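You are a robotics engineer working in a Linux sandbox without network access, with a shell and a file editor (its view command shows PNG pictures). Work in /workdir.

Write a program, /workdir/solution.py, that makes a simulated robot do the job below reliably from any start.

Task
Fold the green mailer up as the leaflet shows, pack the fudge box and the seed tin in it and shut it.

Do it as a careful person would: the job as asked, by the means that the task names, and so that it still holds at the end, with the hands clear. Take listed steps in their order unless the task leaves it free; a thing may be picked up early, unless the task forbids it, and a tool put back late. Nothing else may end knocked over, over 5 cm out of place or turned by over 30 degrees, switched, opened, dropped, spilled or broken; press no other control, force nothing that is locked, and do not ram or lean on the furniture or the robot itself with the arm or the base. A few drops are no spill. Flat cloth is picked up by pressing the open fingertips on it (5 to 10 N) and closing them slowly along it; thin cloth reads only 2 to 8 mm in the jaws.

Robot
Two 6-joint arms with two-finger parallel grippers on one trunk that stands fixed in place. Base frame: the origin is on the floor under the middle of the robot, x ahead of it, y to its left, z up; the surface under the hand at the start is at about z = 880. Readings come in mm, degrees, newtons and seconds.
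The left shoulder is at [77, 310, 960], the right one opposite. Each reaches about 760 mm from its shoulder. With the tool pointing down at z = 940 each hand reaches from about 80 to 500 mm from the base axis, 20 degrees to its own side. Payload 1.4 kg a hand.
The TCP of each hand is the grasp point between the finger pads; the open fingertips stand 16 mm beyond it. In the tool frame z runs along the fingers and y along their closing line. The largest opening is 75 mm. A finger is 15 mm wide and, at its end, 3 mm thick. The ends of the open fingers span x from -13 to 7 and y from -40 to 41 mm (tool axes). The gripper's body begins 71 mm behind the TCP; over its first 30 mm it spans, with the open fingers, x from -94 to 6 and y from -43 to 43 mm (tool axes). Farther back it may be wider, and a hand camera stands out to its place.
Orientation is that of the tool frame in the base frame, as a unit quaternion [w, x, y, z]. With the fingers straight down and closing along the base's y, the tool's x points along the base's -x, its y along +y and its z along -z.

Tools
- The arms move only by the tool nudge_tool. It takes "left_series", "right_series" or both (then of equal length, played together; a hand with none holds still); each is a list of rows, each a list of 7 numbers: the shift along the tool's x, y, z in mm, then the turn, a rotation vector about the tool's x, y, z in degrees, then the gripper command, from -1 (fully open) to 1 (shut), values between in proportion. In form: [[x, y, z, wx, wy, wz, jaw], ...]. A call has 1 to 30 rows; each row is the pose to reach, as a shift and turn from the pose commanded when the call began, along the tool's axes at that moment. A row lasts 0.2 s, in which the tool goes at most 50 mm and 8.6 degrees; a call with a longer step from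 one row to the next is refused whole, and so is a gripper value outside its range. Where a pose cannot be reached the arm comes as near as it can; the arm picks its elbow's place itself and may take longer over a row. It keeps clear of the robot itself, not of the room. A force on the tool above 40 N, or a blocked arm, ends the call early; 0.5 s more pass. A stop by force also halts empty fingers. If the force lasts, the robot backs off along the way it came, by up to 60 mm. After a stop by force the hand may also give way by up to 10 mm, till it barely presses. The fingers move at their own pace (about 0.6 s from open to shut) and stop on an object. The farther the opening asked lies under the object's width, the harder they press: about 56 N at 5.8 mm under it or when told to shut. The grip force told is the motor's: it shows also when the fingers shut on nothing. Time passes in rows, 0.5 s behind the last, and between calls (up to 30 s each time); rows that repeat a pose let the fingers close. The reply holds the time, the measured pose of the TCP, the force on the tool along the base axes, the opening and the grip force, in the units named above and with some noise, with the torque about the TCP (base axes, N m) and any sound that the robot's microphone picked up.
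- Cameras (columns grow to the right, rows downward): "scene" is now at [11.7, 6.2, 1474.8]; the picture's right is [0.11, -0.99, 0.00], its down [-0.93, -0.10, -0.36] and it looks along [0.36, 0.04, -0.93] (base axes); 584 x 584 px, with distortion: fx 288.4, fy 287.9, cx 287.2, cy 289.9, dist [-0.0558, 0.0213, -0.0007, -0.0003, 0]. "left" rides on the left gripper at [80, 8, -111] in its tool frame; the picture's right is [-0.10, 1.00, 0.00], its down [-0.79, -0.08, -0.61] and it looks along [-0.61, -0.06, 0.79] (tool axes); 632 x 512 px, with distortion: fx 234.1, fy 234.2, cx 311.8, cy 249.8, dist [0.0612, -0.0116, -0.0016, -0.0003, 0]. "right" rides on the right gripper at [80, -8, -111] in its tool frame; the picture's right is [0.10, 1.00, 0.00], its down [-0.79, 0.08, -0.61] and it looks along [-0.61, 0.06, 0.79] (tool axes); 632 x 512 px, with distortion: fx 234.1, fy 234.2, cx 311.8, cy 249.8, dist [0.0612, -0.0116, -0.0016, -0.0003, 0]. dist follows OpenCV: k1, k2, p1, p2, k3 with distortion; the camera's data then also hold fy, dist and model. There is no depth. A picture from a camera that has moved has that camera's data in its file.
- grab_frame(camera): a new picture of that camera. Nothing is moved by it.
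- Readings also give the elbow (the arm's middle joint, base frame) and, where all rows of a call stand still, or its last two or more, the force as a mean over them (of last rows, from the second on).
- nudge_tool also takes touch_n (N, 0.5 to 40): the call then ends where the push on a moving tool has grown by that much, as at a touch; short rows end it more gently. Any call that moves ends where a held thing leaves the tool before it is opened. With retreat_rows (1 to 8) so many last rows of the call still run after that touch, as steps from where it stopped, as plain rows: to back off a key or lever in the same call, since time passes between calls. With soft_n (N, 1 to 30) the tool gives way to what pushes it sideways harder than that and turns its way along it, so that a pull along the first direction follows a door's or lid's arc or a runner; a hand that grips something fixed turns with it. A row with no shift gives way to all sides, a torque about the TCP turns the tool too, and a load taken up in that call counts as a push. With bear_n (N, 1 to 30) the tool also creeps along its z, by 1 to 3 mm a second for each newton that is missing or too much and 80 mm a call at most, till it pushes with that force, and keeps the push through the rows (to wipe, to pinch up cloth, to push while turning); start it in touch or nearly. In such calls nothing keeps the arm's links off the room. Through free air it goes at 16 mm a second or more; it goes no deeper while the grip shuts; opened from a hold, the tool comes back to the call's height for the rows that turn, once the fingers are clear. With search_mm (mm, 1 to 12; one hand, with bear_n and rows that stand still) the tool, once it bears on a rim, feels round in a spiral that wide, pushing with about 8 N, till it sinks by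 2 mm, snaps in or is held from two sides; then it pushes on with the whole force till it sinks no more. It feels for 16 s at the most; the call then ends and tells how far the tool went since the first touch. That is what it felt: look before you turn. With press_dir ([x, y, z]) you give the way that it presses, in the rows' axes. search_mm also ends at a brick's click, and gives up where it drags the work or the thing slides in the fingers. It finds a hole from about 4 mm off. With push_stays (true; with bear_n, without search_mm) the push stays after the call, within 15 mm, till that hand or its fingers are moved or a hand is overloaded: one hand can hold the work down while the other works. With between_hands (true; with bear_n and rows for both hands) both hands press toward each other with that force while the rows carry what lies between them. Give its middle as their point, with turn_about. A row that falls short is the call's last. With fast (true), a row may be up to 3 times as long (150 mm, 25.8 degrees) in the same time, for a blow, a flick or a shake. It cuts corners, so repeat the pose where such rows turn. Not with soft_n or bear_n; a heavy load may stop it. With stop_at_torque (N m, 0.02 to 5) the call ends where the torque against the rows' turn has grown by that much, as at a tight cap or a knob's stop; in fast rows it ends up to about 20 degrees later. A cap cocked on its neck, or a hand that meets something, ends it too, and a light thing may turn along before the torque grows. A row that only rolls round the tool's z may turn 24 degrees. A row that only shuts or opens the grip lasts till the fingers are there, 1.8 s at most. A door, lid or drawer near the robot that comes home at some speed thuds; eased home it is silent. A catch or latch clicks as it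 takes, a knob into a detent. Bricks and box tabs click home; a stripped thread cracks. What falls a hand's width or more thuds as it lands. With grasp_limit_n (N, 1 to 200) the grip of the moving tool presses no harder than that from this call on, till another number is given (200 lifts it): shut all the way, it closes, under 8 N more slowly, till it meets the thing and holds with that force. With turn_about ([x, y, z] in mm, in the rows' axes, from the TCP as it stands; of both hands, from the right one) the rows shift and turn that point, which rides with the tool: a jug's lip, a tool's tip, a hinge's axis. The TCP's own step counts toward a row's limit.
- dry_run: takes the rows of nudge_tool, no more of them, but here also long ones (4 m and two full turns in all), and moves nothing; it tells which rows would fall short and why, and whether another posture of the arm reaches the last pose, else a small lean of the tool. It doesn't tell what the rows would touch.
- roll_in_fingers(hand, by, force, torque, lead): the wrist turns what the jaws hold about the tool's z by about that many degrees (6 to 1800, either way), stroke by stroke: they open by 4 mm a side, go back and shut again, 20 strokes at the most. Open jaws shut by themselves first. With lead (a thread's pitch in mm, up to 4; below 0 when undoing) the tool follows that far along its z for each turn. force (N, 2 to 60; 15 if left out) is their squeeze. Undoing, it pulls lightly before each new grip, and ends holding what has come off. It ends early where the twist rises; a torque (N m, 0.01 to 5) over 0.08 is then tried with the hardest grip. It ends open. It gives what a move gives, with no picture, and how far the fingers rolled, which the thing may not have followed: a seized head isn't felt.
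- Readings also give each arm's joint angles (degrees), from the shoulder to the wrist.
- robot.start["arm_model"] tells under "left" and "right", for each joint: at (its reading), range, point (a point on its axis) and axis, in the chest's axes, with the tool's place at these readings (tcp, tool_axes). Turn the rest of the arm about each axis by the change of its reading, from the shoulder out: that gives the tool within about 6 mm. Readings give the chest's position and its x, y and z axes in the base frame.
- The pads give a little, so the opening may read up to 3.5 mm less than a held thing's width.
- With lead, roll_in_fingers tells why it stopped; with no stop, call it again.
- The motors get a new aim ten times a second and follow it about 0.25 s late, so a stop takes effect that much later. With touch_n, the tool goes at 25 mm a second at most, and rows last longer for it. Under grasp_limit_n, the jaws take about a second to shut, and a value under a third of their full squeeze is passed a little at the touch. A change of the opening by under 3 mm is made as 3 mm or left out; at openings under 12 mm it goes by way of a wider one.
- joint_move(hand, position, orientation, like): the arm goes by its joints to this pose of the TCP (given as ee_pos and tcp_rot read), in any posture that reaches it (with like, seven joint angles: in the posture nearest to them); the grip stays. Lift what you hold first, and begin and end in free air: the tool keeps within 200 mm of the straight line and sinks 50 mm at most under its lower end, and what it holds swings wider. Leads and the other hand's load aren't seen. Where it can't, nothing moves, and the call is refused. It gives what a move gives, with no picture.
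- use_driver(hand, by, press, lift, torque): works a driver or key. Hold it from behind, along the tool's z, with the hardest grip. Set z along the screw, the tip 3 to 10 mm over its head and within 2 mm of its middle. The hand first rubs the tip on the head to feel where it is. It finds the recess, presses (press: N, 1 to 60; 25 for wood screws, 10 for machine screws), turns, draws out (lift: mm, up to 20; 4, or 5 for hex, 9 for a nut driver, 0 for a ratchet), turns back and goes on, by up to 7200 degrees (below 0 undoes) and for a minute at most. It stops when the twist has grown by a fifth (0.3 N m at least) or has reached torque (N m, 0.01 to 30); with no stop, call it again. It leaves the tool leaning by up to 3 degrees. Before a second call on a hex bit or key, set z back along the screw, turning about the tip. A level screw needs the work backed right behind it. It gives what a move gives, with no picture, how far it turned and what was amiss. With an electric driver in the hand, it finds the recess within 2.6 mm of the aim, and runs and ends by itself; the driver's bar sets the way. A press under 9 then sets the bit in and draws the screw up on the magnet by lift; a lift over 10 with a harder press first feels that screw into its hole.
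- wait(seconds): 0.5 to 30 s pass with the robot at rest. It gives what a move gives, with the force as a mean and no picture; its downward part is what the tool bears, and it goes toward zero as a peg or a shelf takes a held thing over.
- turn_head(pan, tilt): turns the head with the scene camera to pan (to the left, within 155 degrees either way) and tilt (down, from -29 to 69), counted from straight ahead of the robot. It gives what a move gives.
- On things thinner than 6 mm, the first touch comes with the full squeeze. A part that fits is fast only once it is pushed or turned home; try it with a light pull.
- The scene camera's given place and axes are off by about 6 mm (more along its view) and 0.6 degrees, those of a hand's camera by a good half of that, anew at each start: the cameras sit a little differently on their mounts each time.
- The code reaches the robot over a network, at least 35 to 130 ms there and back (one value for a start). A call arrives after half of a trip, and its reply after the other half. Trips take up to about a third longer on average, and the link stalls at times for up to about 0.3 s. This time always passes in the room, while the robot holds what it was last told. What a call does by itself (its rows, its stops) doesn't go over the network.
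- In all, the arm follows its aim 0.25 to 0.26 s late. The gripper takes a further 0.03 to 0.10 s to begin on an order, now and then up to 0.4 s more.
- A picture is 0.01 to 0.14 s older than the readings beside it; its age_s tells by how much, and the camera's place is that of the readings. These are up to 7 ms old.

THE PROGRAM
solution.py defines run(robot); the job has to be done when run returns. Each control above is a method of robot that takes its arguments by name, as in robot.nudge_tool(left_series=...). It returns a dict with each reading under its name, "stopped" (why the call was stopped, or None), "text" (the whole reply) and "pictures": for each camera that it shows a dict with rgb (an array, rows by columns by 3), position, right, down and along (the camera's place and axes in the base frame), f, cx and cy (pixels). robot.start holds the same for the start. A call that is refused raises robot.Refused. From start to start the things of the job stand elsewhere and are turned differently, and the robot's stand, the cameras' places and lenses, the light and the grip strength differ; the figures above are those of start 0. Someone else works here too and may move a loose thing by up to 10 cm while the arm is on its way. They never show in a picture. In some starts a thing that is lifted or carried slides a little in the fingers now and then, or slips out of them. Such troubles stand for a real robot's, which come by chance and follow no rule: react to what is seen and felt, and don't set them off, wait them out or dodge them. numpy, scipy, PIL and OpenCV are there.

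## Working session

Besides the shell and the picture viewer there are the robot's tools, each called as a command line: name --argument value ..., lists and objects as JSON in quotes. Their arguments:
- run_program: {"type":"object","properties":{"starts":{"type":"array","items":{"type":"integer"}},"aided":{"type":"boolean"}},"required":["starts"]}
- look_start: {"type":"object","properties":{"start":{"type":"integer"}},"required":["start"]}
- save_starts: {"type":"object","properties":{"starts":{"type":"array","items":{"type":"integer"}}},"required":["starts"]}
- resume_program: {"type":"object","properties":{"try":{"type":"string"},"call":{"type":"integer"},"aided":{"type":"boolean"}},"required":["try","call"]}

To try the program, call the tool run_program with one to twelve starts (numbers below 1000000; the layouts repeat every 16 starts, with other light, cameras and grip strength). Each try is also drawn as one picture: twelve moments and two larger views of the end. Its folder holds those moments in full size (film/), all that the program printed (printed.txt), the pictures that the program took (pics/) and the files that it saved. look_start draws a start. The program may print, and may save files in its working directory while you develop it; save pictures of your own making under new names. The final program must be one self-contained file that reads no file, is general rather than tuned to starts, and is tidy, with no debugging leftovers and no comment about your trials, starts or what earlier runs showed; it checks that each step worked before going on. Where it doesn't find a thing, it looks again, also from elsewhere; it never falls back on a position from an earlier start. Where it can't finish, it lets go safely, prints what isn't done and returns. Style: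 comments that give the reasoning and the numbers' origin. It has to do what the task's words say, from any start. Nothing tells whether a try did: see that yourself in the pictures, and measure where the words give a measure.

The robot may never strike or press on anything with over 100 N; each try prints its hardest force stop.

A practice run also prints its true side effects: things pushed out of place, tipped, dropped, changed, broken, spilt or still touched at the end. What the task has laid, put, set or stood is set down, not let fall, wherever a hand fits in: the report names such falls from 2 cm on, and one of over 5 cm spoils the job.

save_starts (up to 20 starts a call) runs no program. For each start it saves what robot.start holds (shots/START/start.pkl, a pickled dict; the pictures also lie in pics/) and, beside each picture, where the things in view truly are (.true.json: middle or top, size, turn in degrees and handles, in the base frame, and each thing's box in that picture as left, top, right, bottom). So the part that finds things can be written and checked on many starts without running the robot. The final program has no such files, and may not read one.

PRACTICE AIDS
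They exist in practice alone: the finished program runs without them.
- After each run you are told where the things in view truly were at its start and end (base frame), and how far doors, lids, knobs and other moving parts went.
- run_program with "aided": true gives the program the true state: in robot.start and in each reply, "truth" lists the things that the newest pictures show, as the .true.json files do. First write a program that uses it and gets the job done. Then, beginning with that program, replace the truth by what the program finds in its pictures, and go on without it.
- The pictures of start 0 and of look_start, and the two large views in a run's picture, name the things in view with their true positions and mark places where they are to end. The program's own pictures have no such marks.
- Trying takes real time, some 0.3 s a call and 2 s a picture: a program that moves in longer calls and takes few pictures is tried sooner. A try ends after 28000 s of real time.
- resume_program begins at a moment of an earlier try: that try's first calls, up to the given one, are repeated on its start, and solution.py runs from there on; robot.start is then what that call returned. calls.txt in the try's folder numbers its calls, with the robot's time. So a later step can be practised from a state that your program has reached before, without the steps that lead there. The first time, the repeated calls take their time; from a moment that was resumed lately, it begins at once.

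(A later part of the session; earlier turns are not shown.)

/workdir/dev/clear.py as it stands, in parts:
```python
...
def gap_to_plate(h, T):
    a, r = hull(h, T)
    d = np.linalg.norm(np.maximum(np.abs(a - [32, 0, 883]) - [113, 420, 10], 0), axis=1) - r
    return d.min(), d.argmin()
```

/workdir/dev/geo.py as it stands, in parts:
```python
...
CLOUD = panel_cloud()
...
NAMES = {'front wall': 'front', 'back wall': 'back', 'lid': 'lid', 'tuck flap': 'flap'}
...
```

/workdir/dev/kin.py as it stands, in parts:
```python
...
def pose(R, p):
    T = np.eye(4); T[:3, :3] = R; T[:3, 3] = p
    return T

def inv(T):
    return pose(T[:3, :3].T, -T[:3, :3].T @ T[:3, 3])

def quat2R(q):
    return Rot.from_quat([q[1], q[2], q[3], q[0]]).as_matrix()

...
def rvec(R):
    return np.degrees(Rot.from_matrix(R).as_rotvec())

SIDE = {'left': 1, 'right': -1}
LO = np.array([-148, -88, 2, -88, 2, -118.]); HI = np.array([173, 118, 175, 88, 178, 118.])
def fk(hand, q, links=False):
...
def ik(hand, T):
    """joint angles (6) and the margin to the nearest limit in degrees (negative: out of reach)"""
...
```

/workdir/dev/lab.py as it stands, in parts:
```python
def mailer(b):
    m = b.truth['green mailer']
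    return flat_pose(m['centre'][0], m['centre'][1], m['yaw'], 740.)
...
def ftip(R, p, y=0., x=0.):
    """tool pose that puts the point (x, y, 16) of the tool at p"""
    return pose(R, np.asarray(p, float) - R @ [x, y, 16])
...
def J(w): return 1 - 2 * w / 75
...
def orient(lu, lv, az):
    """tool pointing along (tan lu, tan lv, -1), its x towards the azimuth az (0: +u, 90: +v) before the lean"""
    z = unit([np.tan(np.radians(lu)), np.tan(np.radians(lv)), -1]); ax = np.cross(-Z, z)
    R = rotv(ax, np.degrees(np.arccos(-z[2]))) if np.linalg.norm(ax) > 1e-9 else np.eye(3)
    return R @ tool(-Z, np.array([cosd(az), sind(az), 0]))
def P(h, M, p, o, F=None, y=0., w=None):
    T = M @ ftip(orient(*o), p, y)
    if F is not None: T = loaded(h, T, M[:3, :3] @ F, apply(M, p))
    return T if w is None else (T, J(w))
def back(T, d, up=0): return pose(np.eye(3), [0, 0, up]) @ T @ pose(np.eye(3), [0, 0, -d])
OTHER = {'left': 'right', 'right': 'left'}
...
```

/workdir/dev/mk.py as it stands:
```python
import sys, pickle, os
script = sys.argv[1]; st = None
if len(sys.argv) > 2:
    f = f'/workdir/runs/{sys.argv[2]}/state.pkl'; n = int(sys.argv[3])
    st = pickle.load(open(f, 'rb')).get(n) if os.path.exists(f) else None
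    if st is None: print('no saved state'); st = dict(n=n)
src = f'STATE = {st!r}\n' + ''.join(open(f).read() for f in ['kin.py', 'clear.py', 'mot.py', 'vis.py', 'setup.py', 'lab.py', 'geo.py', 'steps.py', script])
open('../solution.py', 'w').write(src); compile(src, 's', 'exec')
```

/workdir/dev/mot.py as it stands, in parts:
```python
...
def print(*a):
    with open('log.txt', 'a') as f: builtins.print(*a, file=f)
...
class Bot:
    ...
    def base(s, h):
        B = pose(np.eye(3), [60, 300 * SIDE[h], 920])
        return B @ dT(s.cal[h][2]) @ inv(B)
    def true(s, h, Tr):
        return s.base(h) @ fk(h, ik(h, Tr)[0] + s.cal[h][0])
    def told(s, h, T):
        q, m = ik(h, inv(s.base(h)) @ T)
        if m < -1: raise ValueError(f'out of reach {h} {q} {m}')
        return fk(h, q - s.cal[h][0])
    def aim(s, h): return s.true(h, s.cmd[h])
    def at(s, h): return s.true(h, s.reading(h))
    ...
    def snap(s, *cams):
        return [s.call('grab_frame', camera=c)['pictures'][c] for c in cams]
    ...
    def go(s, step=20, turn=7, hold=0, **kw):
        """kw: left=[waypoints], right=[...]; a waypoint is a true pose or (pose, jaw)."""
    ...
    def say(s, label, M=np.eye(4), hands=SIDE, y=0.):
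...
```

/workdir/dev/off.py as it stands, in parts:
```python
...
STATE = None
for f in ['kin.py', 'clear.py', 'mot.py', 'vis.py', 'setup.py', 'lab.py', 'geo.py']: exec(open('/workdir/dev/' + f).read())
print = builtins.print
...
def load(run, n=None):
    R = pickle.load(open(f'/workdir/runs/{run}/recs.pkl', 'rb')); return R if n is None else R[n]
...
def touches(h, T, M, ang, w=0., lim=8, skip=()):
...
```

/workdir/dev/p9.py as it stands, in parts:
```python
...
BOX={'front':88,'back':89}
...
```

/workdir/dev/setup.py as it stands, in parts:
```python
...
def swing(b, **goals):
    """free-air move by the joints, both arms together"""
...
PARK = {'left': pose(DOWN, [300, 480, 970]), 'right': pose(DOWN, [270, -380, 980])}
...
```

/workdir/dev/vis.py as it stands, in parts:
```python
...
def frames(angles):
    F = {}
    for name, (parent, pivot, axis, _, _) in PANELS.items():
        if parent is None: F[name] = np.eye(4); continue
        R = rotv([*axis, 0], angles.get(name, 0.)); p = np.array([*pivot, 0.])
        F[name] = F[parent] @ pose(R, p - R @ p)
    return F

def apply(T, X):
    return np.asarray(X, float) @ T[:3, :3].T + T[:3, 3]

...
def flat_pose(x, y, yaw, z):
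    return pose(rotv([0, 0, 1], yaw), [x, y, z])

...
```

View /workdir/start0/pics/000_scene.png

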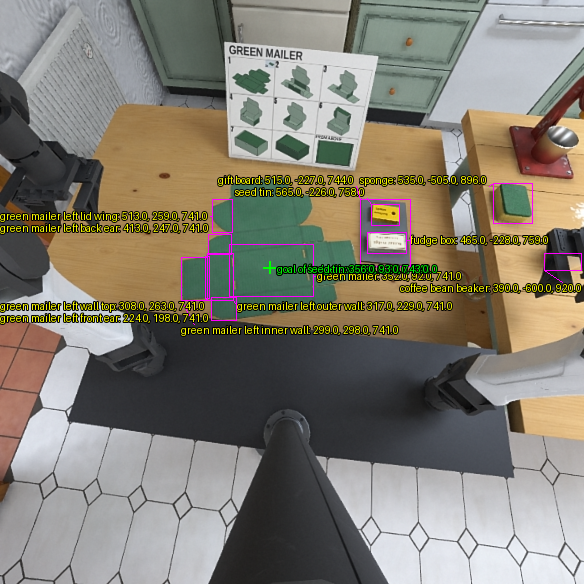

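View /workdir/runs/035_start0/film.png

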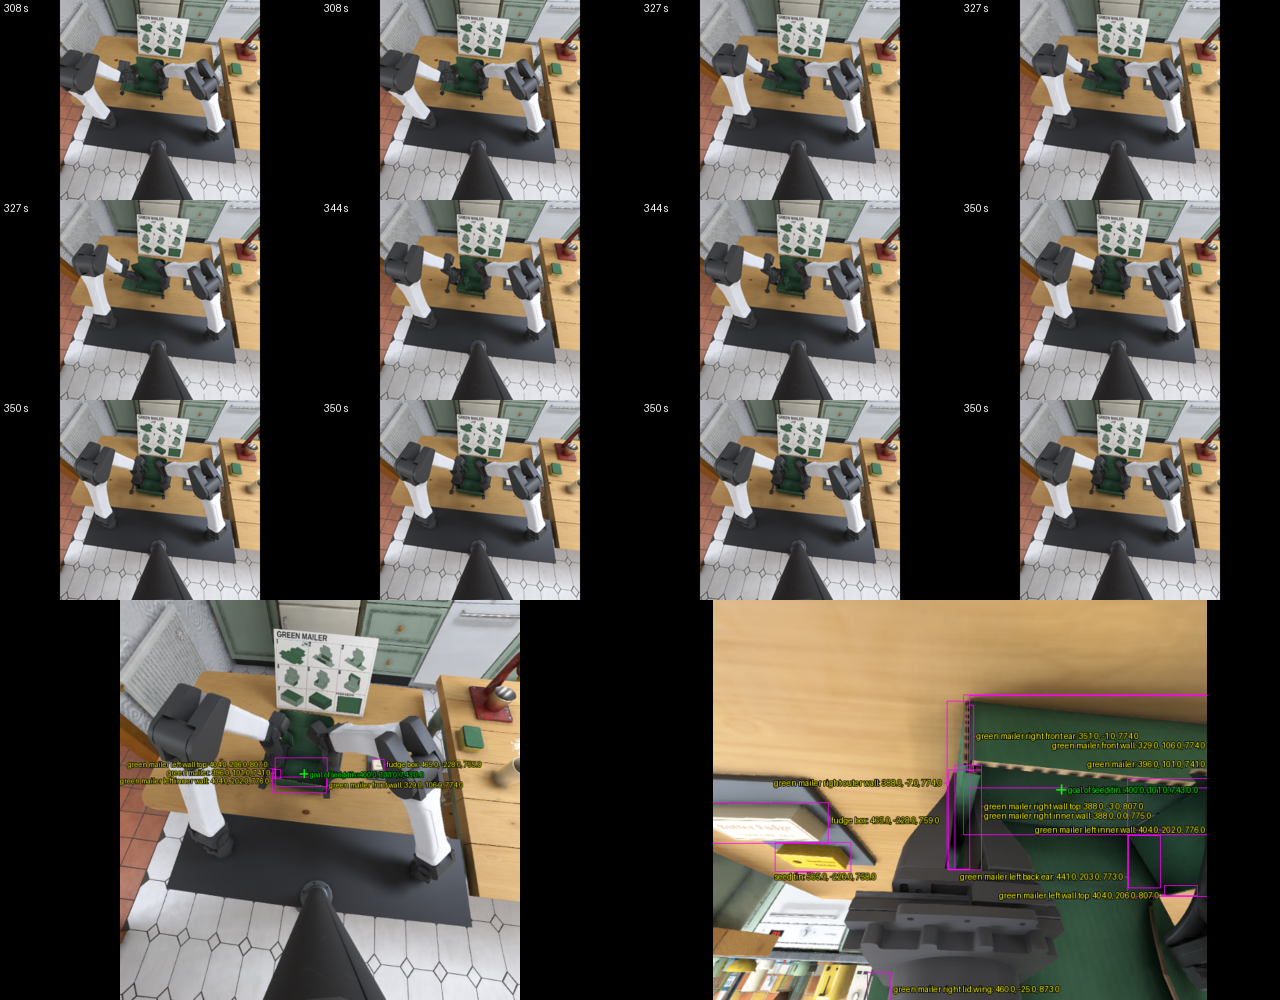

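```bash
cd /workdir/dev; ./lg; tail -5 ../runs/035_start0/calls.txt | cut -c1-200; cat ../runs/035_start0/printed.txt | head -30; ls ../shots ../shots/0 ../shots/0/*; python3 -c "
import json;d=json.load(open('/workdir/shots/0/pics/000_scene.true.json'));print(json.dumps(d)[:3000])"
```

```text
/workdir/runs/035_start0
[225 318.3] holding l:[-129.6   -8.2   78.7] d[-0.4 -0.8  2.3] F[ 1  3 -1] w35.0 r:[107.1 -14.   24.3] d[-2.1 -1.   0.7] F[ 1 -2  0] w8.7 M[393, 112, 743] -93.0 1 FW=87.8 LBE=70.3 LFE=75.5 LLW=13.3 RBE=89.6 RFE=89.6 RIW=99.6 ROW=89.7 RWT=80.7
[228 326.6] ear l:[-58.   49.9  22.4] d[-0.9  4.3  1.5] F[-1 -3  2] w0.0 M[397, 109, 742] -94.0 0 BW=90.1 FW=87.8 LBE=154.6 LFE=76.0 LLW=12.1 RBE=89.7 RFE=89.7 RIW=99.6 ROW=90.1 RWT=80.8
[229 328.4] released l:[-189.5  -19.3   43.4] d[-0.5 -0.7  1.6] F[ 1 -3  1] w0.0 M[397, 109, 742] -94.0 0 FW=87.8 LBE=83.5 LFE=59.5 RBE=89.7 RFE=89.7 RIW=99.6 ROW=90.1 RWT=80.8
[230 332.9] ear l:[-59.3 -48.8  17.7] d[ 1.7 -5.1  2.9] F[-3  3 -1] w0.0 M[391, 107, 742] -92.0 0 BW=90.1 FW=87.8 LBE=83.4 LFE=159.8 RBE=89.9 RFE=89.9 RIW=99.4 ROW=90.4 RWT=81.0
[231 334.5] released l:[-188.4  -20.    44.4] d[-1.6 -0.   0.6] F[ 3 -3  2] w0.0 M[392, 107, 742] -92.0 0 FW=87.8 LBE=83.4 LFE=87.1 RBE=89.8 RFE=89.9 RIW=99.5 ROW=90.3 RWT=80.8
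[233 337.5] rolled l:[-265.4  -15.7    4. ] d[0.4 0.7 2. ] F[0 0 1] w0.0 r:[108.9 -16.7  23.3] d[-1.6 -1.1  0.5] F[-2  4  2] w8.7 M[394, 105, 754] -93.0 6 BW=90.0 FW=87.8 L=-2.2 RBE=89.6 RFE=89.6 RIW=99.8 ROW=89.7 RWT=80.6
[235 340.7] side up l:[-115.4  -10.2   96.3] d[20.2 -5.4 17.7] F[-10   3  -3] w0.0 M[394, 94, 742] -93.0 0 FW=87.9 LBE=89.2 LFE=89.1 LIW=-9.8 LLW=41.4 LOW=84.4 LWT=-7.9 RBE=89.9 RFE=90.0 RIW=98.0 ROW=90.4 RWT=82.4
[236 341.9] half l:[-100.7  -11.7   74.8] d[ 6.5 -4.4  3.4] F[-8  1  4] w62.9 M[394, 93, 742] -93.0 0 FW=87.9 LBE=90.1 LFE=90.1 LIW=10.9 LLW=157.6 LOW=90.4 LWT=22.3 RBE=90.0 RFE=90.0 RIW=97.0 ROW=90.4 RWT=83.5
[237 343.8] over l:[-87.1 -17.   43.6] d[ 1.9  0.6 -0.1] F[-3 -1  2] w60.2 M[393, 98, 741] -93.0 0 FW=87.9 LBE=90.0 LFE=90.0 LIW=11.1 LLW=152.8 LOW=90.4 LWT=92.6 RBE=89.9 RFE=90.0 RIW=97.5 ROW=90.4 RWT=82.9
   near l 7 rack/wing L:-9@6
[238 345.8] down l:[-100.9  -17.1   10.9] d[ 1.9  2.1 -0.9] F[-2 -4  6] w30.3 M[394, 99, 741] -94.0 0 BW=89.3 FW=87.9 LBE=89.7 LFE=89.7 LIW=60.5 LOW=90.1 LWT=99.1 RBE=89.9 RFE=90.0 RIW=97.6 ROW=90.4 RWT=82.9
   near l 4 rack/wing L:-3@3
[239 347.2] squeezed l:[-110.   -17.1   11.2] d[ 8.   2.1 -1.2] F[-3  1  8] w8.7 M[394, 98, 741] -94.0 0 FW=87.9 LBE=89.9 LFE=89.9 LIW=108.7 LOW=90.3 LWT=71.5 RBE=89.9 RFE=90.0 RIW=97.5 ROW=90.4 RWT=83.0
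   near l 5 rack/wing L:-1@1
   >> ['heard: click, click']
[240 348.9] pressed l:[-110.3  -17.9    8.4] d[ 3.1 -5.3 -4.7] F[-2 -1 13] w9.4 M[394, 98, 742] -94.0 0 FW=87.9 LBE=90.0 LFE=90.0 LIW=100.6 LOW=90.4 LWT=79.7 RBE=89.9 RFE=90.0 RIW=97.5 ROW=90.4 RWT=83.0
   near l 4 rack/wing L:-1@1
[241 350.2] opened l:[-108.4  -21.    21.4] d[3.4 6.  3.6] F[-1 -2 -3] w30.3 M[396, 101, 741] -94.0 0 FW=87.9 LBE=89.6 LFE=89.6 LIW=99.6 LOW=89.7 LWT=79.6 RBE=89.9 RFE=89.9 RIW=97.9 ROW=90.4 RWT=82.6
[242 350.2] seen M[396, 101, 741] -94.0 0 FW=87.9 LBE=89.6 LFE=89.6 LIW=99.6 LOW=89.7 LWT=79.6 RBE=89.9 RFE=89.9 RIW=97.9 ROW=90.4 RWT=82.6
238 345.8 s nudge_tool
239 347.2 s nudge_tool
240 348.9 s nudge_tool
241 350.2 s nudge_tool
242 350.3 s grab_frame
../shots/0/start.pkl

../shots:
0
1
10
11
12
13
14
15
2
3
4
5
6
7
8
9

../shots/0:
pics
start.pkl

../shots/0/pics:
000_left.json
000_left.png
000_left.true.json
000_right.json
000_right.png
000_right.true.json
000_scene.json
000_scene.png
000_scene.true.json
{"time_s": 0.0, "things": [{"name": "green mailer", "centre": [352.0, 92.0, 741.0], "size": [216.0, 133.0, 3.0], "yaw": -76.0, "tilt": 0, "foot_top_z": [740.0, 743.0], "box": [229, 244, 313, 296]}, {"name": "fudge box", "centre": [465.0, -228.0, 759.0], "size": [105.0, 50.0, 20.0], "yaw": 94.0, "tilt": 0, "foot_top_z": [749.0, 769.0], "box": [367, 232, 406, 253]}, {"name": "green mailer inside", "top": [356.0, 93.0, 743.0], "size": [172.0, 106.0], "yaw": -76.0}, {"name": "seed tin", "centre": [565.0, -226.0, 758.0], "size": [80.0, 52.0, 19.0], "yaw": 87.0, "tilt": 0, "foot_top_z": [749.0, 768.0], "box": [371, 204, 399, 225]}, {"name": "coffee bean beaker", "centre": [390.0, -600.0, 920.0], "size": [72.0, 72.0, 80.0], "yaw": 90.0, "tilt": 0, "foot_top_z": [880.0, 960.0], "box": [544, 253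, 581, 270]}, {"name": "sponge", "centre": [535.0, -505.0, 896.0], "corners": [[489.0, -533.0, 883.0], [579.0, -536.0, 883.0], [581.0, -477.0, 883.0], [491.0, -473.0, 897.0]], "top_z": 912.0, "box": [493, 183, 532, 223]}, {"name": "green mailer left inner wall", "centre": [299.0, 298.0, 741.0], "handles": [[293.0, 321.0, 741.0]], "moves": "turns", "axis": [0.97, 0.25, 0.0], "pivot": [307.0, 267.0, 741.0], "now": 0.0, "shut_open": [90.0, 0.0], "box": [181, 257, 207, 300]}, {"name": "green mailer left wall top", "centre": [308.0, 263.0, 741.0], "moves": "turns", "axis": [0.97, 0.25, 0.0], "pivot": [309.0, 260.0, 741.0], "now": 0.0, "shut_open": [90.0, 0.0], "box": [205, 256, 209, 298]}, {"name": "green mailer left outer wall", "centre": [317.0, 229.0, 741.0], "moves": "turns", "axis": [0.97, 0.25, 0.0], "pivot": [325.0, 197.0, 741.0], "now": 0.0, "shut_open": [90.0, 0.0], "box": [207, 253, 233, 300]}, {"name": "green mailer left back ear", "centre": [413.0, 247.0, 741.0], "handles": [[403.0, 270.0, 741.0]], "moves": "turns", "axis": [0.97, 0.25, 0.0], "pivot": [423.0, 219.0, 741.0], "now": 0.0, "shut_open": [90.0, 0.0], "box": [208, 234, 231, 254]}, {"name": "green mailer left front ear", "centre": [224.0, 198.0, 741.0], "handles": [[222.0, 223.0, 741.0]], "moves": "turns", "axis": [0.97, 0.25, 0.0], "pivot": [229.0, 169.0, 741.0], "now": -0.0, "shut_open": [90.0, 0.0], "box": [211, 297, 236, 320]}, {"name": "green mailer left lid wing", "centre": [513.0, 259.0, 741.0], "handles": [[521.0, 286.0, 741.0]], "moves": "turns", "axis": [0.97, 0.25, 0.0], "pivot": [517.0, 235.0, 741.0], "now": 0.0, "shut_open": [90.0, 0.0], "box": [212, 199, 232, 232]}, {"name": "gift board", "centre": [515.0, -227.0, 744.0], "size": [140.0, 220.0, 9.0], "yaw": 91.0, "tilt": 0, "foot_top_z": [740.0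, 749.0], "box": [360, 199, 410, 266]}]}
```

```bash
cd /workdir/dev; cat > p11.py <<'E'
exec(open('off.py').read()); import json
for s in range(16):
    th={}
    for c in ('scene','left','right'):
        for t in json.load(open(f'/workdir/shots/{s}/pics/000_{c}.true.json'))['things']: th[t['name']]=t
    m=th['green mailer']; out=f"{s} M{m['centre'][:2]} {m['yaw']} B{th.get('gift board',{}).get('centre')} {th.get('gift board',{}).get('yaw')}"
    for n in ('fudge box','seed tin'):
        t=th.get(n)
        if not t: out+=' none'; continue
        out+=f"\n    {n[:4]} {t['centre']} {t['yaw']} {t['size']}"
        for h in SIDE:
          res=[]
          for flip in (0,180):
            F=flat_pose(*t['centre'][:2],t['yaw']+flip-90,749)
            res.append([int(ik(h,F@ftip(orient(0,p,-90),[0,0,6]))[1]) for p in (0,15,28,40)])
          out+=f' {h[0]}{res}'
    print(out)
    print('     others', [(n,[int(x) for x in t.get('centre',t.get('top'))]) for n,t in th.items() if 'mailer' not in n and n not in('fudge box','seed tin','gift board')])
E
python3 p11.py
```

```text
0 M[352.0, 92.0] -76.0 B[515.0, -227.0, 744.0] 91.0
    fudg [465.0, -228.0, 759.0] 94.0 [105.0, 50.0, 20.0] l[[-63, -101, -133, -162], [-112, -74, -42, -14]] r[[40, 33, 27, 20], [28, 21, 13, 5]]
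    seed [565.0, -226.0, 758.0] 87.0 [80.0, 52.0, 19.0] l[[-110, -141, -168, -194], [-150, -119, -92, -70]] r[[8, 18, 22, 24], [19, 11, 0, -12]]
     others [('coffee bean beaker', [390, -600, 920]), ('sponge', [535, -505, 896])]
1 M[369.0, 151.0] -92.0 BNone None
    fudg [481.0, -165.0, 759.0] -50.0 [105.0, 50.0, 20.0] l[[-91, -46, -7, 26], [-59, -78, -115, -148]] r[[36, 46, 46, 42], [11, 4, -2, -10]]
    seed [401.0, -225.0, 758.0] -57.0 [80.0, 52.0, 19.0] l[[-90, -45, -6, 27], [-61, -77, -115, -147]] r[[51, 48, 42, 36], [14, 6, -2, -11]]
     others [('coffee bean beaker', [390, -600, 920]), ('sponge', [535, -505, 896])]
2 M[428.0, 110.0] -31.0 B[444.0, -314.0, 744.0] 62.0
    fudg [400.0, -291.0, 759.0] 65.0 [105.0, 50.0, 20.0] l[[-82, -107, -132, -155], [-115, -89, -67, -49]] r[[52, 54, 49, 44], [8, 0, -8, -17]]
    seed [488.0, -338.0, 758.0] 58.0 [80.0, 52.0, 19.0] l[[-144, -162, -180, -199], [-168, -149, -134, -122]] r[[38, 50, 51, 48], [6, 0, -7, -15]]
     others []
3 M[331.0, 84.0] -59.0 BNone None
    fudg [416.0, -285.0, 759.0] 120.0 [105.0, 50.0, 20.0] l[[-71, -116, -154, -186], [-129, -84, -45, -11]] r[[7, -1, -9, -17], [50, 55, 50, 46]]
    seed [505.0, -240.0, 758.0] 113.0 [80.0, 52.0, 19.0] l[[-82, -125, -162, -193], [-138, -95, -57, -25]] r[[18, 11, 4, -3], [36, 43, 38, 34]]
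     others [('coffee bean beaker', [340, -650, 920]), ('sponge', [485, -555, 896])]
4 M[484.0, 166.0] -62.0 B[525.0, -340.0, 744.0] 21.0
    fudg [507.0, -293.0, 759.0] 24.0 [105.0, 50.0, 20.0] l[[-146, -135, -128, -123], [-133, -142, -153, -166]] r[[30, 56, 68, 54], [-36, -39, -43, -46]]
    seed [543.0, -386.0, 758.0] 17.0 [80.0, 52.0, 19.0] l[[-212, -198, -187, -178], [-194, -208, -222, -237]] r[[2, 42, 70, 67], [-32, -35, -39, -50]]
     others [('coffee bean beaker', [440, -700, 920]), ('sponge', [585, -605, 896])]
5 M[310.0, 138.0] -79.0 BNone None
    fudg [300.0, -295.0, 759.0] 153.0 [105.0, 50.0, 20.0] l[[-50, -83, -114, -141], [-94, -59, -30, -5]] r[[-27, -35, -40, -45], [42, 28, 16, 6]]
    seed [350.0, -209.0, 758.0] 146.0 [80.0, 52.0, 19.0] l[[-33, -49, -83, -113], [-60, -20, 14, 44]] r[[-3, -12, -20, -28], [56, 45, 37, 31]]
     others [('coffee bean beaker', [390, -650, 920]), ('sponge', [535, -555, 896])]
6 M[430.0, 118.0] -112.0 B[444.0, -305.0, 744.0] -79.0
    fudg [493.0, -295.0, 759.0] -76.0 [105.0, 50.0, 20.0] l[[-161, -119, -83, -52], [-107, -149, -184, -215]] r[[39, 41, 36, 30], [20, 13, 6, -1]]
    seed [395.0, -315.0, 758.0] -83.0 [80.0, 52.0, 19.0] l[[-137, -96, -59, -28], [-83, -125, -161, -192]] r[[44, 37, 29, 21], [25, 17, 8, 0]]
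     others [('coffee bean beaker', [440, -700, 920]), ('sponge', [585, -605, 896])]
7 M[334.0, 149.0] -77.0 BNone None
    fudg [591.0, -39.0, 759.0] 18.0 [105.0, 50.0, 20.0] l[[-83, -54, -30, -9], [-46, -74, -100, -125]] r[[-67, -22, 15, 49], [-53, -54, -91, -123]]
    seed [616.0, -136.0, 758.0] 11.0 [80.0, 52.0, 19.0] l[[-134, -104, -79, -58], [-96, -125, -152, -177]] r[[-59, -14, 23, 57], [-56, -56, -83, -116]]
     others []
8 M[329.0, 183.0] -98.0 BNone None
    fudg [489.0, -235.0, 759.0] -169.0 [105.0, 50.0, 20.0] l[[-88, -108, -129, -149], [-115, -93, -76, -62]] r[[-59, -59, -60, -60], [32, 60, 62, 47]]
    seed [476.0, -136.0, 758.0] -176.0 [80.0, 52.0, 19.0] l[[-27, -56, -82, -107], [-65, -35, -11, 8]] r[[-42, -45, -47, -50], [29, 57, 67, 53]]
     others [('coffee bean beaker', [340, -650, 920]), ('sponge', [485, -555, 896])]
9 M[213.0, 495.0] -12.0 BNone None
    fudg [468.0, 237.0, 759.0] -25.0 [105.0, 50.0, 20.0] l[[37, 62, 57, 43], [-43, -46, -49, -51]] r[[-100, -90, -84, -80], [-88, -97, -108, -120]]
    seed [421.0, 148.0, 758.0] -32.0 [80.0, 52.0, 19.0] l[[41, 66, 50, 37], [-51, -53, -54, -56]] r[[-32, -26, -24, -25], [-25, -30, -37, -47]]
     others []
10 M[365.0, 118.0] -105.0 BNone None
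    fudg [465.0, -172.0, 759.0] -11.0 [105.0, 50.0, 20.0] l[[-81, -46, -16, 10], [-36, -71, -102, -130]] r[[35, 59, 62, 50], [-30, -34, -38, -43]]
    seed [441.0, -269.0, 758.0] -18.0 [80.0, 52.0, 19.0] l[[-123, -87, -57, -31], [-77, -113, -144, -172]] r[[43, 64, 49, 37], [-36, -40, -43, -47]]
     others [('coffee bean beaker', [440, -600, 920]), ('sponge', [585, -505, 896])]
11 M[336.0, 166.0] -106.0 B[530.0, -289.0, 744.0] -128.0
    fudg [569.0, -320.0, 759.0] -125.0 [105.0, 50.0, 20.0] l[[-187, -174, -165, -158], [-171, -183, -195, -209]] r[[0, -6, -16, -39], [0, 24, 43, 52]]
    seed [490.0, -259.0, 758.0] -132.0 [80.0, 52.0, 19.0] l[[-120, -111, -106, -103], [-109, -117, -126, -138]] r[[-15, -20, -26, -32], [35, 55, 67, 57]]
     others [('coffee bean beaker', [390, -700, 920]), ('sponge', [535, -605, 896])]
12 M[440.0, 82.0] -68.0 B[467.0, -242.0, 744.0] -107.0
    fudg [514.0, -257.0, 759.0] -104.0 [105.0, 50.0, 20.0] l[[-140, -113, -90, -71], [-105, -132, -157, -181]] r[[13, 7, 0, -7], [34, 43, 43, 39]]
    seed [419.0, -227.0, 758.0] -111.0 [80.0, 52.0, 19.0] l[[-86, -60, -38, -21], [-53, -78, -102, -125]] r[[1, -6, -13, -21], [48, 60, 55, 49]]
     others [('coffee bean beaker', [390, -650, 920]), ('sponge', [535, -555, 896]), ('grounds cup', [720, -680, 920])]
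13 M[466.0, 216.0] -88.0 B[391.0, -222.0, 744.0] 13.0
    fudg [380.0, -174.0, 759.0] 16.0 [105.0, 50.0, 20.0] l[[-35, -20, -10, -4], [-17, -30, -45, -61]] r[[49, 53, 38, 25], [-55, -56, -57, -58]]
    seed [402.0, -271.0, 758.0] 9.0 [80.0, 52.0, 19.0] l[[-99, -81, -68, -58], [-77, -93, -110, -128]] r[[49, 53, 38, 25], [-57, -58, -58, -59]]
     others []
14 M[367.0, 2.0] -93.0 BNone None
    fudg [516.0, -264.0, 759.0] 18.0 [105.0, 50.0, 20.0] l[[-138, -121, -109, -99], [-117, -133, -149, -166]] r[[22, 55, 69, 55], [-47, -49, -51, -53]]
    seed [542.0, -361.0, 758.0] 11.0 [80.0, 52.0, 19.0] l[[-202, -182, -166, -153], [-177, -196, -214, -233]] r[[3, 46, 73, 64], [-42, -44, -47, -50]]
     others [('coffee bean beaker', [440, -700, 920])]
15 M[346.0, 95.0] -83.0 BNone None
    fudg [601.0, -256.0, 759.0] -129.0 [105.0, 50.0, 20.0] l[[-165, -159, -156, -156], [-158, -163, -169, -178]] r[[-12, -17, -45, -71], [-26, 4, 30, 52]]
    seed [527.0, -189.0, 758.0] -136.0 [80.0, 52.0, 19.0] l[[-95, -94, -97, -101], [-95, -95, -97, -102]] r[[-28, -32, -36, -41], [10, 48, 70, 65]]
     others [('coffee bean beaker', [440, -600, 920])]
```

```bash
cd /workdir/dev; cat >> steps.py <<'E'
def lift(T, d): return pose(np.eye(3), [0, 0, d]) @ T
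def pack(b, h, M, name, u):
    t = b.truth[name]; R = orient(0, 28, -90)
    G = max((flat_pose(*t['centre'][:2], t['yaw'] + f - 90, t['foot_top_z'][0]) @ ftip(R, [0, 0, 7]) for f in (0, 180)), key=lambda T: ik(h, T)[1])
    swing(b, **{h: (lift(G, 110), -1)}); b.snap(h)
    b.go(**{h: [lift(G, 40), G]}, step=25, hold=1); b.say('at item', hands=[h]); print('   wanted', apply(G, [0, 0, 16]))
    b.go(**{h: [(G, 1)]}, grasp_limit_n=9); b.say('gripped', hands=[h]); print(b.r[h + '_finger_force'])
    b.go(**{h: [lift(G, 110)]}, step=30); b.snap(h)
    G = M @ ftip(R, [u, 4, 3 + 7])
    swing(b, **{h: back(G, 30, 85)}); b.snap(h)
    b.go(**{h: [back(G, 10, 60), lift(G, 15), lift(G, -1)]}, step=20, hold=1); b.say('set', M, [h])
    b.go(**{h: [(lift(G, -1), J(63))] * 2}, grasp_limit_n=200)
    b.go(**{h: [back(G, 10, 60), back(G, 30, 100)]}, step=30); b.snap(h); b.say('packed', M, [h]); print(apply(inv(mailer(b)), b.truth[name]['centre']), b.truth[name]['yaw'], b.truth[name]['tilt'])
E
cat > e30.py <<'E'

def run(robot):
    b = Bot(robot); M = mailer(b); A = b.at('left'); B = b.at('right')
    b.go(left=[back(A, 30), M @ pose(np.eye(3), [0, -40, 0]) @ inv(M) @ back(A, 70)], step=20); b.say('left out', M)
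    b.go(right=[(B, J(35))] * 3 + [back(B, 30), M @ pose(np.eye(3), [0, -30, 0]) @ inv(M) @ back(B, 75)], step=20); b.say('right out', M)
    swing(b, left=PARK['left'], right=PARK['right']); b.snap('scene'); b.say('parked', M, []); M = mailer(b)
    pack(b, 'right', M, 'fudge box', -36)
    pack(b, 'right', mailer(b), 'seed tin', 36)
    swing(b, right=PARK['right']); b.snap('scene'); b.say('parked', M, [])
E
python3 mk.py e30.py 035_start0 242
```

```text
(no output)
```

resume_program --try "035_start0" --call 242 --aided true

```text
start 0: the program crashed; ended at 371 s after 14 calls; force stops 0; side effects: gift box right dust is still touched; gift box right side is still touched; picture: runs/036_start0/film.png
truly, at the start (base frame, mm): green mailer middle [352.0, 92.0, 741.0], turned -76.0 degrees; fudge box middle [465.0, -228.0, 759.0], turned 94.0 degrees; green mailer inside top [356.0, 93.0, 743.0], turned -76.0 degrees; seed tin middle [565.0, -226.0, 758.0], turned 87.0 degrees; coffee bean beaker middle [390.0, -600.0, 920.0], turned 90.0 degrees; sponge middle [535.0, -505.0, 896.0]; green mailer left inner wall middle [299.0, 298.0, 741.0], turned to 0.0 degrees (shut 90.0, open 0.0); green mailer left wall top middle [308.0, 263.0, 741.0], turned to 0.0 degrees (shut 90.0, open 0.0); green mailer left outer wall middle [317.0, 229.0, 741.0], turned to 0.0 degrees (shut 90.0, open 0.0); green mailer left back ear middle [413.0, 247.0, 741.0], turned to 0.0 degrees (shut 90.0, open 0.0); green mailer left front ear middle [224.0, 198.0, 741.0], turned to -0.0 degrees (shut 90.0, open 0.0); green mailer left lid wing middle [513.0, 259.0, 741.0], turned to 0.0 degrees (shut 90.0, open 0.0); gift board middle [515.0, -227.0,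 744.0], turned 91.0 degrees
truly, at the end (base frame, mm): green mailer middle [361.0, 304.0, 741.0], turned -78.0 degrees; fudge box middle [403.0, 135.0, 750.0], turned -5.0 degrees; green mailer inside top [365.0, 304.0, 743.0], turned -78.0 degrees; seed tin middle [565.0, -226.0, 758.0], turned 87.0 degrees; green mailer right outer wall middle [383.0, 197.0, 774.0], turned to 89.6 degrees (shut 90.0, open 0.0); green mailer right inner wall middle [382.0, 204.0, 775.0], turned to 97.2 degrees (shut 90.0, open 0.0); green mailer right front ear middle [346.0, 193.0, 773.0], turned to 89.6 degrees (shut 90.0, open 0.0); green mailer right back ear middle [419.0, 208.0, 773.0], turned to 89.6 degrees (shut 90.0, open 0.0); green mailer right wall top middle [383.0, 201.0, 807.0], turned to 82.1 degrees (shut 90.0, open 0.0); green mailer right lid wing middle [455.0, 199.0, 873.0], turned to -1.4 degrees (shut 90.0, open 0.0); green mailer left lid wing middle [386.0, 408.0, 874.0], turned to 88.8 degrees (shut 90.0, open 0.0); green mailer left wall top middle [339.0, 406.0, 807.0], turned to 79.7 degrees (shut 90.0, open 0.0); green mailer front wall middle [296.0, 290.0, 774.0], turned to 89.3 degrees (shut 90.0, open 0.0); green mailer back wall middle [427.0, 317.0, 774.0], turned to 89.3 degrees (shut 90.0, open 0.0); green mailer tuck flap middle [433.0, 319.0, 965.0], turned to 0.0 degrees (shut 90.0, open 0.0); green mailer left outer wall middle [339.0, 410.0, 774.0], turned to 89.7 degrees (shut 90.0, open 0.0)
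truly, parts that move: green mailer left inner wall turns from 90 (shut) to 0 (open) degrees: 0 at the start, -9.8 to 108.7 on the way, 99.6 at the end; green mailer left wall top turns from 90 (shut) to 0 (open) degrees: 0 at the start, -7.9 to 99.1 on the way, 79.7 at the end; green mailer left outer wall turns from 90 (shut) to 0 (open) degrees: 0 at the start, 0 to 90.4 on the way, 89.7 at the end; green mailer left back ear turns from 90 (shut) to 0 (open) degrees: 0 at the start, 0 to 154.6 on the way, 89.6 at the end; green mailer left front ear turns from 90 (shut) to 0 (open) degrees: -0 at the start, -0 to 159.8 on the way, 89.6 at the end; green mailer left lid wing turns from 90 (shut) to 0 (open) degrees: 0 at the start, 0 to 157.6 on the way, 88.8 at the end; green mailer right front ear turns from 90 (shut) to 0 (open) degrees: 89.6 at the start, 89.6 to 90 on the way, 89.6 at the end; green mailer right inner wall turns from 90 (shut) to 0 (open) degrees: 99 at the start, 97 to 99.9 on the way, 97.2 at the end
Traceback (most recent call last):
  File "solution.py", line 584, in run
    pack(b, 'right', M, 'fudge box', -36)
    ~~~~^^^^^^^^^^^^^^^^^^^^^^^^^^^^^^^^^
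  File "solution.py", line 577, in pack
    b.go(**{h: [back(G, 10, 60), back(G, 30, 100)]}, step=30); b.snap(h); b.say('packed', M, [h]); print(apply(inv(mailer(b)), b.truth[name]['centre']), b.truth[name]['yaw'], b.truth[name]['tilt'])
    ~~~~^^^^^^^^^^^^^^^^^^^^^^^^^^^^^^^^^^^^^^^^^^^^^^^^^^^^^
  File "solution.py", line 178, in go
    ser += [(s.told(h, between(A, B, (i + 1) / n)), j) for i in range(n)]; A = B
             ~~~~~~^^^^^^^^^^^^^^^^^^^^^^^^^^^^^^^
  File "solution.py", line 129, in told
    if m < -1: raise ValueError(f'out of reach {h} {q} {m}')
               ^^^^^^^^^^^^^^^^^^^^^^^^^^^^^^^^^^^^^^^^^^^^^
ValueError: out of reach right [ 57.   70.9  13.8  81.2 113.2  58.2] -2.797637400690443
```

```bash
/workdir/dev/lg
```

```text
/workdir/runs/036_start0
   near l 6 rack/wing L:1@0
[243 352.2] left out l:[-96.5 -77.2  88.3] d[-1.8 -0.1  2. ] F[0 3 0] w30.3 r:[102.8 -18.8  22. ] d[-1.1 -1.9 -2.5] F[1 3 4] w8.7 M[396, 103, 741] -94.0 0 FW=88.0 LFE=89.6 LIW=99.6 LLW=89.4 LOW=89.7 LWT=79.6 RBE=89.9 RFE=89.9 RIW=98.1 ROW=90.4 RWT=82.3
[244 354.4] right out l:[-96.7 -77.5  88.2] d[-1.7  0.2  2.1] F[ 1  3 -1] w30.3 r:[101.4 -64.6  94. ] d[-0.1  0.6  1.4] F[-5  3 -1] w34.7 M[396, 103, 741] -94.0 0 FW=88.9 LBE=89.6 LFE=89.6 LIW=99.6 LLW=89.0 LOW=89.7 LWT=79.6 RBE=89.6 RFE=89.6 RIW=97.4 ROW=89.6 RWT=81.9
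[246 356.6] parked M[396, 103, 741] -94.0 0 FW=88.9 LBE=89.6 LFE=89.6 LIW=99.6 LLW=89.0 LOW=89.7 LWT=79.6
[249 360.7] at item r:[ 461.3 -231.7  758.8] d[ 3.7  3.7 -2.8] F[0 0 0] w74.6 M[396, 103, 741] -94.0 0 BW=89.2 LFE=89.6 LLW=89.0 LOW=89.7 LWT=79.6 RBE=89.6 RIW=97.4 ROW=89.6 RWT=81.9
   wanted [ 465. -228.  756.]
[250 363.3] gripped r:[ 463.2 -230.4  757.8] d[ 1.8  2.4 -1.8] F[4 0 3] w49.1 M[396, 103, 741] -94.0 0 BW=89.2 LFE=89.6 LLW=89.0 LOW=89.7 LWT=79.6 RBE=89.6 RIW=97.4 ROW=89.6 RWT=81.9
7.2
   gaps arm/plate/joint [235.  95.   0.]
   near r 8 rack/flap:-12@5 body/flap:-26@4
   gaps arm/plate/joint [241.  90.   2.]
   near r 8 rack/wing R:3@6
[255 369.3] set r:[-33.3   4.3   9.5] d[-2.7 -0.3 -0.5] F[3 0 2] w49.1 M[360, 297, 741] -78.0 0 BW=89.2 FW=89.2 LLW=88.8 LOW=89.7 LWT=79.7 RBE=89.6 RFE=89.6 RIW=97.2 ROW=89.6 RWT=82.1
```

```bash
cd /workdir/dev; cat > plan.py <<'E'

def fk_many(hand, Q):
    """tool poses (n, 4, 4) and points of the six joints (n, 6, 3) for rows of joint angles"""
    s = SIDE[hand]; Q = np.radians(np.asarray(Q, float) - [0, 0, 90, 0, 90, 0])
    pts = np.array([[60, 300*s, 919.1], [80, 300*s, 960], [80, 300*s, 1224], [325, 300*s, 1284], [399, 300*s, 1284], [434.3, 300*s, 1284]])
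    axs = np.array([[0, 0, -s], [0, 1, 0], [0, 1, 0], [0, 1, 0], [0, 0, s], [-s, 0, 0]], float)
    T = np.tile(np.eye(4), (len(Q), 1, 1)); P = []
    for p, a, q in zip(pts, axs, Q.T):
        P.append(T[:, :3, :3] @ p + T[:, :3, 3]); K = np.cross(np.eye(3), a)
        S = np.tile(np.eye(4), (len(Q), 1, 1))
        S[:, :3, :3] += np.sin(q)[:, None, None] * K + (1 - np.cos(q))[:, None, None] * (K @ K); S[:, :3, 3] = p - S[:, :3, :3] @ p
        T = T @ S
    return T @ pose(np.array([[0, 0, 1], [0, 1, 0], [-1, 0, 0.]]), [565.3, 300*s, 1240]), np.stack(P, 1)

def balls(hand, Q, w, load=()):
    own = [(x, sy * (w / 2 + t), z, t + 5) for sy in (-1, 1) for x, z, t in ((-1, 10, 2), (-4, -6, 4), (-9, -24, 8), (-16, -46, 12))]
    own += [(x, y, -84, 19) for x in (-79, -56, -32, -9) for y in (-29, 0, 29)] + [(-44, 0, -115, 33), (-44, 0, -145, 33), (87, 8 * SIDE[hand], -121, 24), (10, 0, -135, 12), (45, 0, -135, 14)] + list(load)
    own = np.array(own, float); T, P = fk_many(hand, Q)
    arm = [P[:, 4], P[:, 3]] + [P[:, 3] + (P[:, 2] - P[:, 3]) * t for t in (.2, .4, .6, .8)]
    return np.concatenate([own[:, :3] @ T[:, :3, :3].transpose(0, 2, 1) + T[:, None, :3, 3], np.stack(arm, 1)], 1), np.concatenate([own[:, 3], [40, 45, 38, 38, 38, 38]])

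def to_block(X, lo, hi):
    return np.linalg.norm(np.maximum(np.maximum(lo - X, X - hi), 0), axis=-1)

def plan(hand, q0, q1, w, cloud, other, load=(), margin=28):
    tree = cKDTree(cloud); Xo, ro = other; Xo = Xo[0]; rng = np.random.default_rng(0)
    span = np.array([7, 7, 6, 5, 3.5, 2.5])
    def trace(via, step):
        pts = np.vstack([q0, via, q1]); L = np.concatenate([[0], np.cumsum(np.linalg.norm(np.diff(pts, axis=0) * span, axis=1) + 1e-6)])
        t = np.linspace(0, L[-1], int(L[-1] / step) + 3)
        return np.stack([np.interp(t, L, c) for c in pts.T], 1), L[-1]
    def gaps(Q):
        X, r = balls(hand, Q, w, load)
        d = np.minimum(tree.query(X, distance_upper_bound=90)[0], X[..., 2] - 752)
        d = np.minimum(d, to_block(X, [-81, -420, 873], np.array([145, 420, 893])) - 25)
        d = np.minimum(d, to_block(X, [-999, -999, 0], np.array([999, -470, 960])))
        d = np.minimum(d, (np.linalg.norm(X[:, :, None] - Xo[::2], axis=3) - ro[::2]).min(2) - 25)
        return d - r
    ends = gaps(np.array([q0, q1]))
    def cost(via):
        Q, L = trace(via, 22); away = np.linspace(0, L, len(Q))[:, None] * 0.2
        want = np.minimum(margin, np.minimum(ends[0] + away, ends[1] + away[::-1]))
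        short = np.maximum(want - gaps(Q), 0).max(1)
        return L + (short ** 2).sum() * 2, short.max()
    via = q0 + np.outer([.2, .5, .8], q1 - q0); best, short = cost(via)
    for i in range(600):
        if short < 4 and (i == 0 or i > 120): break
        size = rng.choice([12, 35, 90]) / span
        trial = np.clip(via + rng.normal(size=6) * size * rng.choice([0, .5, 1], size=(3, 1)), LO + 4, HI - 4); c, sh = cost(trial)
        if c < best: via, best, short = trial, c, sh
    return trace(via, 4)[0], short

def travel(b, h, goal, load=(), ang=None):
    T, jaw = goal if isinstance(goal, tuple) else (goal, b.jaw[h]); o = OTHER[h]; t0 = time.time()
    F = frames(ang or {NAMES[k]: a for k, a in b.ang.items() if k in NAMES}); M = mailer(b)
    cloud = np.vstack([apply(M @ F[k], CLOUD[k][::3]) for k in F])
    w = max(b.r[h + '_width'], 37.5 * (1 - jaw))
    Q, short = plan(h, ik(h, b.aim(h))[0], ik(h, T)[0], w, cloud, balls(o, [ik(o, b.at(o))[0]], b.r[o + '_width']), load)
    Ts = b.base(h) @ np.eye(4); Ts = fk_many(h, Q)[0]
    c = np.concatenate([[0], np.cumsum([max(np.linalg.norm(B[:3, 3] - A[:3, 3]) / 70, np.linalg.norm(rvec(A[:3, :3].T @ B[:3, :3])) / 17) for A, B in zip(Ts, Ts[1:])])])
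    n = int(c[-1] * 1.25) + 2; t = np.arange(1, n + 1) / n; t = 0.45 * (1 - np.cos(np.pi * t)) / 2 + 0.55 * t
    rows = [(b.told(h, Ts[min(np.searchsorted(c, u * c[-1] - 1e-9), len(Ts) - 1)]), jaw) for u in t]
    if short > 4 or time.time() - t0 > 2: print('   travel', h, n, 'short', round(short), 'cpu', round(time.time() - t0, 1))
    return b.rows({h: rows}, fast=True)
E
sed -i "s/'geo.py', 'steps.py'/'geo.py', 'plan.py', 'steps.py'/" mk.py; sed -i "s/'lab.py', 'geo.py'\]/'lab.py', 'geo.py', 'plan.py']/" off.py
cat > t4.py <<'E'
exec(open('p9.py').read().split("if __name__")[0])
import time
for s in range(16):
    r=pickle.load(open(f'/workdir/shots/{s}/start.pkl','rb')); 
    print(s, r['chest position'], [np.round(np.linalg.norm(fk(h,ik(h,pose(quat2R(r[h+'_tcp_rot']),r[h+'_ee_pos']))[0])[:3,3]-r[h+'_ee_pos']),1) for h in SIDE], np.round(r['left_ee_pos']), np.round(r['right_ee_pos']), r['head pan, tilt'])
M=flat_pose(390,70,-65,740); F=frames(BOX); cloud=np.vstack([apply(M@F[k],CLOUD[k][::3]) for k in F])
A=lift(flat_pose(465,-228,4,749)@ftip(orient(0,28,-90),[0,0,7]),30); 
for u in (-36,36):
  G=M@ftip(orient(0,28,-90),[u,4,10]); print(ik('right',G), ik('right',back(G,10,70)))
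  t=time.time(); Q,sh=plan('right',ik('right',A)[0],ik('right',back(G,10,70))[0],50,cloud,balls('left',[ik('left',PARK['left'])[0]],0),[(x,0,15,32) for x in (-30,0,30)]); print(sh,len(Q),time.time()-t)
  print(fk_many('right',Q)[0][::12,:3,3].round())
E
python3 t4.py
```

```text
0 [-0.1, 0.1, 959.9] [np.float64(0.0), np.float64(0.0)] [ 273.  444. 1016.] [ 247. -478.  989.] [6.2, 68.8]
1 [0.2, -0.0, 960.0] [np.float64(0.0), np.float64(0.0)] [ 297.  155. 1002.] [ 268. -459.  953.] [5.7, 68.4]
2 [-0.0, -0.3, 959.9] [np.float64(0.0), np.float64(0.0)] [354. 485. 951.] [ 322. -229. 1001.] [-8.5, 62.7]
3 [0.1, 0.0, 960.0] [np.float64(0.0), np.float64(0.0)] [315. 111. 953.] [ 294. -561.  954.] [2.3, 68.2]
4 [-0.1, -0.0, 959.8] [np.float64(0.0), np.float64(0.0)] [343. 505. 952.] [ 250. -480.  954.] [-9.7, 62.3]
5 [-0.3, 0.0, 960.1] [np.float64(0.0), np.float64(0.0)] [321.  98. 953.] [ 314. -538.  953.] [-8.9, 68.8]
6 [0.1, -0.1, 960.0] [np.float64(0.0), np.float64(0.0)] [350. 490. 951.] [ 240. -484. 1013.] [3.6, 57.0]
7 [-0.0, 0.1, 960.1] [np.float64(0.0), np.float64(0.0)] [338. 204. 954.] [ 279. -436. 1004.] [13.7, 54.6]
8 [-0.1, -0.1, 960.0] [np.float64(0.0), np.float64(0.0)] [308. 130. 990.] [ 274. -442.  978.] [7.5, 64.0]
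9 [-0.1, 0.1, 960.0] [np.float64(0.0), np.float64(0.0)] [321. 470. 953.] [ 314. -347.  973.] [52.7, 59.8]
10 [-0.0, 0.1, 960.1] [np.float64(0.0), np.float64(0.0)] [264.  73. 974.] [ 252. -468. 1020.] [3.6, 55.6]
11 [0.1, 0.0, 960.1] [np.float64(0.0), np.float64(0.0)] [336. 513. 954.] [ 254. -470.  980.] [4.0, 59.5]
12 [0.1, 0.0, 960.1] [np.float64(0.0), np.float64(0.0)] [348. 494. 954.] [ 303. -553.  954.] [-0.3, 65.9]
13 [0.1, 0.1, 960.1] [np.float64(0.0), np.float64(0.0)] [356. 170. 954.] [322. -87. 954.] [6.1, 61.7]
14 [-0.1, 0.1, 960.0] [np.float64(0.0), np.float64(0.0)] [ 269.   44. 1000.] [ 210. -514. 1020.] [-6.8, 57.4]
15 [0.1, 0.0, 960.0] [np.float64(0.0), np.float64(0.0)] [324.  79. 953.] [ 247. -475.  995.] [-2.3, 61.1]
(array([ 54.3,  50.9,  83.3,  20.9, 103.3,  26.4]), np.float64(61.465286098539046)) (array([ 54.6,  42.4,  79.2,  33.6, 103.4,  26.6]), np.float64(54.400790496231764))
2.5833188068807047 236 0.2581443786621094
[[ 466. -235.  800.]
 [ 459. -232.  819.]
 [ 452. -228.  840.]
 [ 445. -226.  865.]
 [ 438. -223.  892.]
 [ 429. -222.  913.]
 [ 412. -228.  911.]
 [ 396. -232.  908.]
 [ 381. -235.  906.]
 [ 385. -216.  926.]
 [ 387. -196.  948.]
 [ 387. -176.  969.]
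 [ 385. -155.  991.]
 [ 382. -135. 1014.]
 [ 382. -107. 1011.]
 [ 385.  -71.  976.]
 [ 386.  -33.  943.]
 [ 384.    5.  912.]
 [ 380.   42.  883.]
 [ 373.   79.  857.]]
(array([46.2, 44.9, 95.1, 13.6, 99.8, 18.9]), np.float64(73.11605575878662)) (array([46.4, 35.4, 91.3, 27. , 99.9, 19.1]), np.float64(61.037756640221374))
2.2529247037630356 219 0.2245323657989502
[[ 466. -235.  800.]
 [ 480. -226.  845.]
 [ 489. -216.  892.]
 [ 492. -206.  941.]
 [ 489. -197.  989.]
 [ 481. -188. 1038.]
 [ 472. -187. 1062.]
 [ 468. -194. 1047.]
 [ 464. -200. 1033.]
 [ 459. -203. 1019.]
 [ 445. -186. 1004.]
 [ 430. -169.  991.]
 [ 414. -155.  981.]
 [ 398. -142.  972.]
 [ 401. -112.  953.]
 [ 407.  -76.  928.]
 [ 408.  -40.  903.]
 [ 406.   -5.  876.]
 [ 399.   28.  848.]]
```

```bash
cd /workdir/dev; python3 - <<'E'
s=open('plan.py').read()
s=s.replace("""        trial = np.clip(via + rng.normal(size=6) * size * rng.choice([0, .5, 1], size=(3, 1)), LO + 4, HI - 4); c, sh = cost(trial)
""","""        pts = np.vstack([q0, via, q1]); share = rng.choice([0, .5, 1], size=(3, 1))
        move = rng.normal(size=6) * size if i % 2 else ((pts[:-2] + pts[2:]) / 2 - via) * rng.random(6)
        trial = np.clip(via + move * share, LO + 4, HI - 4); c, sh = cost(trial)
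""").replace("i > 120","i > 250").replace("range(600)","range(900)")
open('plan.py','w').write(s)
E
cat > t5.py <<'E'
exec(open('p9.py').read().split("if __name__")[0])
for Mx,My,yaw in ((390,55,-90),(370,55,-90),(370,70,-90),(390,70,-80),(370,70,-80),(350,70,-90),(350,100,-90)):
  M=flat_pose(Mx,My,yaw,740); out=[]
  for u in (-33,38):
    for p in (28,):
      G=M@ftip(orient(0,p,-90),[u,4,10]); out.append([int(ik('right',G)[1]), int(ik('right',back(G,10,70))[1]), int(gap_to_plate('right',back(G,10,70))[0]), touches('right',G,M,{**BOX},63.,lim=14)])
  print(Mx,My,yaw,out)
E
python3 t5.py; python3 t4.py | tail -22
```

```text
390 55 -90 [[49, 41, 82, {'finger/base': 5}], [67, 54, 82, {'finger/base': 5, 'finger/top R': 12, 'finger/inner R': 13}]]
370 55 -90 [[56, 43, 62, {'finger/base': 5}], [66, 54, 62, {'finger/base': 5, 'finger/top R': 12, 'finger/inner R': 13}]]
370 70 -90 [[47, 39, 62, {'finger/base': 5}], [66, 52, 62, {'finger/base': 5, 'finger/top R': 12, 'finger/inner R': 13}]]
390 70 -80 [[50, 42, 80, {'finger/base': 5}], [70, 56, 92, {'finger/base': 5, 'finger/top R': 12, 'finger/inner R': 13}]]
370 70 -80 [[57, 47, 60, {'finger/base': 5}], [70, 57, 72, {'finger/base': 5, 'finger/top R': 12, 'finger/inner R': 13}]]
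350 70 -90 [[54, 41, 43, {'finger/base': 5}], [65, 53, 43, {'finger/base': 5, 'finger/top R': 12, 'finger/inner R': 13}]]
350 100 -90 [[36, 28, 43, {'finger/base': 5}], [62, 49, 43, {'finger/base': 5, 'finger/top R': 12, 'finger/inner R': 13}]]
 [ 429.  -36.  893.]
 [ 408.    3.  913.]
 [ 381.   40.  934.]
 [ 350.   76.  956.]
 [ 342.   90.  947.]
 [ 350.   93.  918.]
 [ 356.   96.  890.]
 [ 363.   98.  861.]]
(array([46.2, 44.9, 95.1, 13.6, 99.8, 18.9]), np.float64(73.11605575878662)) (array([46.4, 35.4, 91.3, 27. , 99.9, 19.1]), np.float64(61.037756640221374))
2.606092339832365 139 0.4298543930053711
[[ 466. -235.  800.]
 [ 464. -212.  815.]
 [ 462. -187.  831.]
 [ 457. -161.  848.]
 [ 450. -135.  865.]
 [ 440. -108.  884.]
 [ 428.  -81.  902.]
 [ 413.  -54.  921.]
 [ 402.  -31.  926.]
 [ 401.  -13.  903.]
 [ 400.    5.  879.]
 [ 398.   24.  855.]]
```

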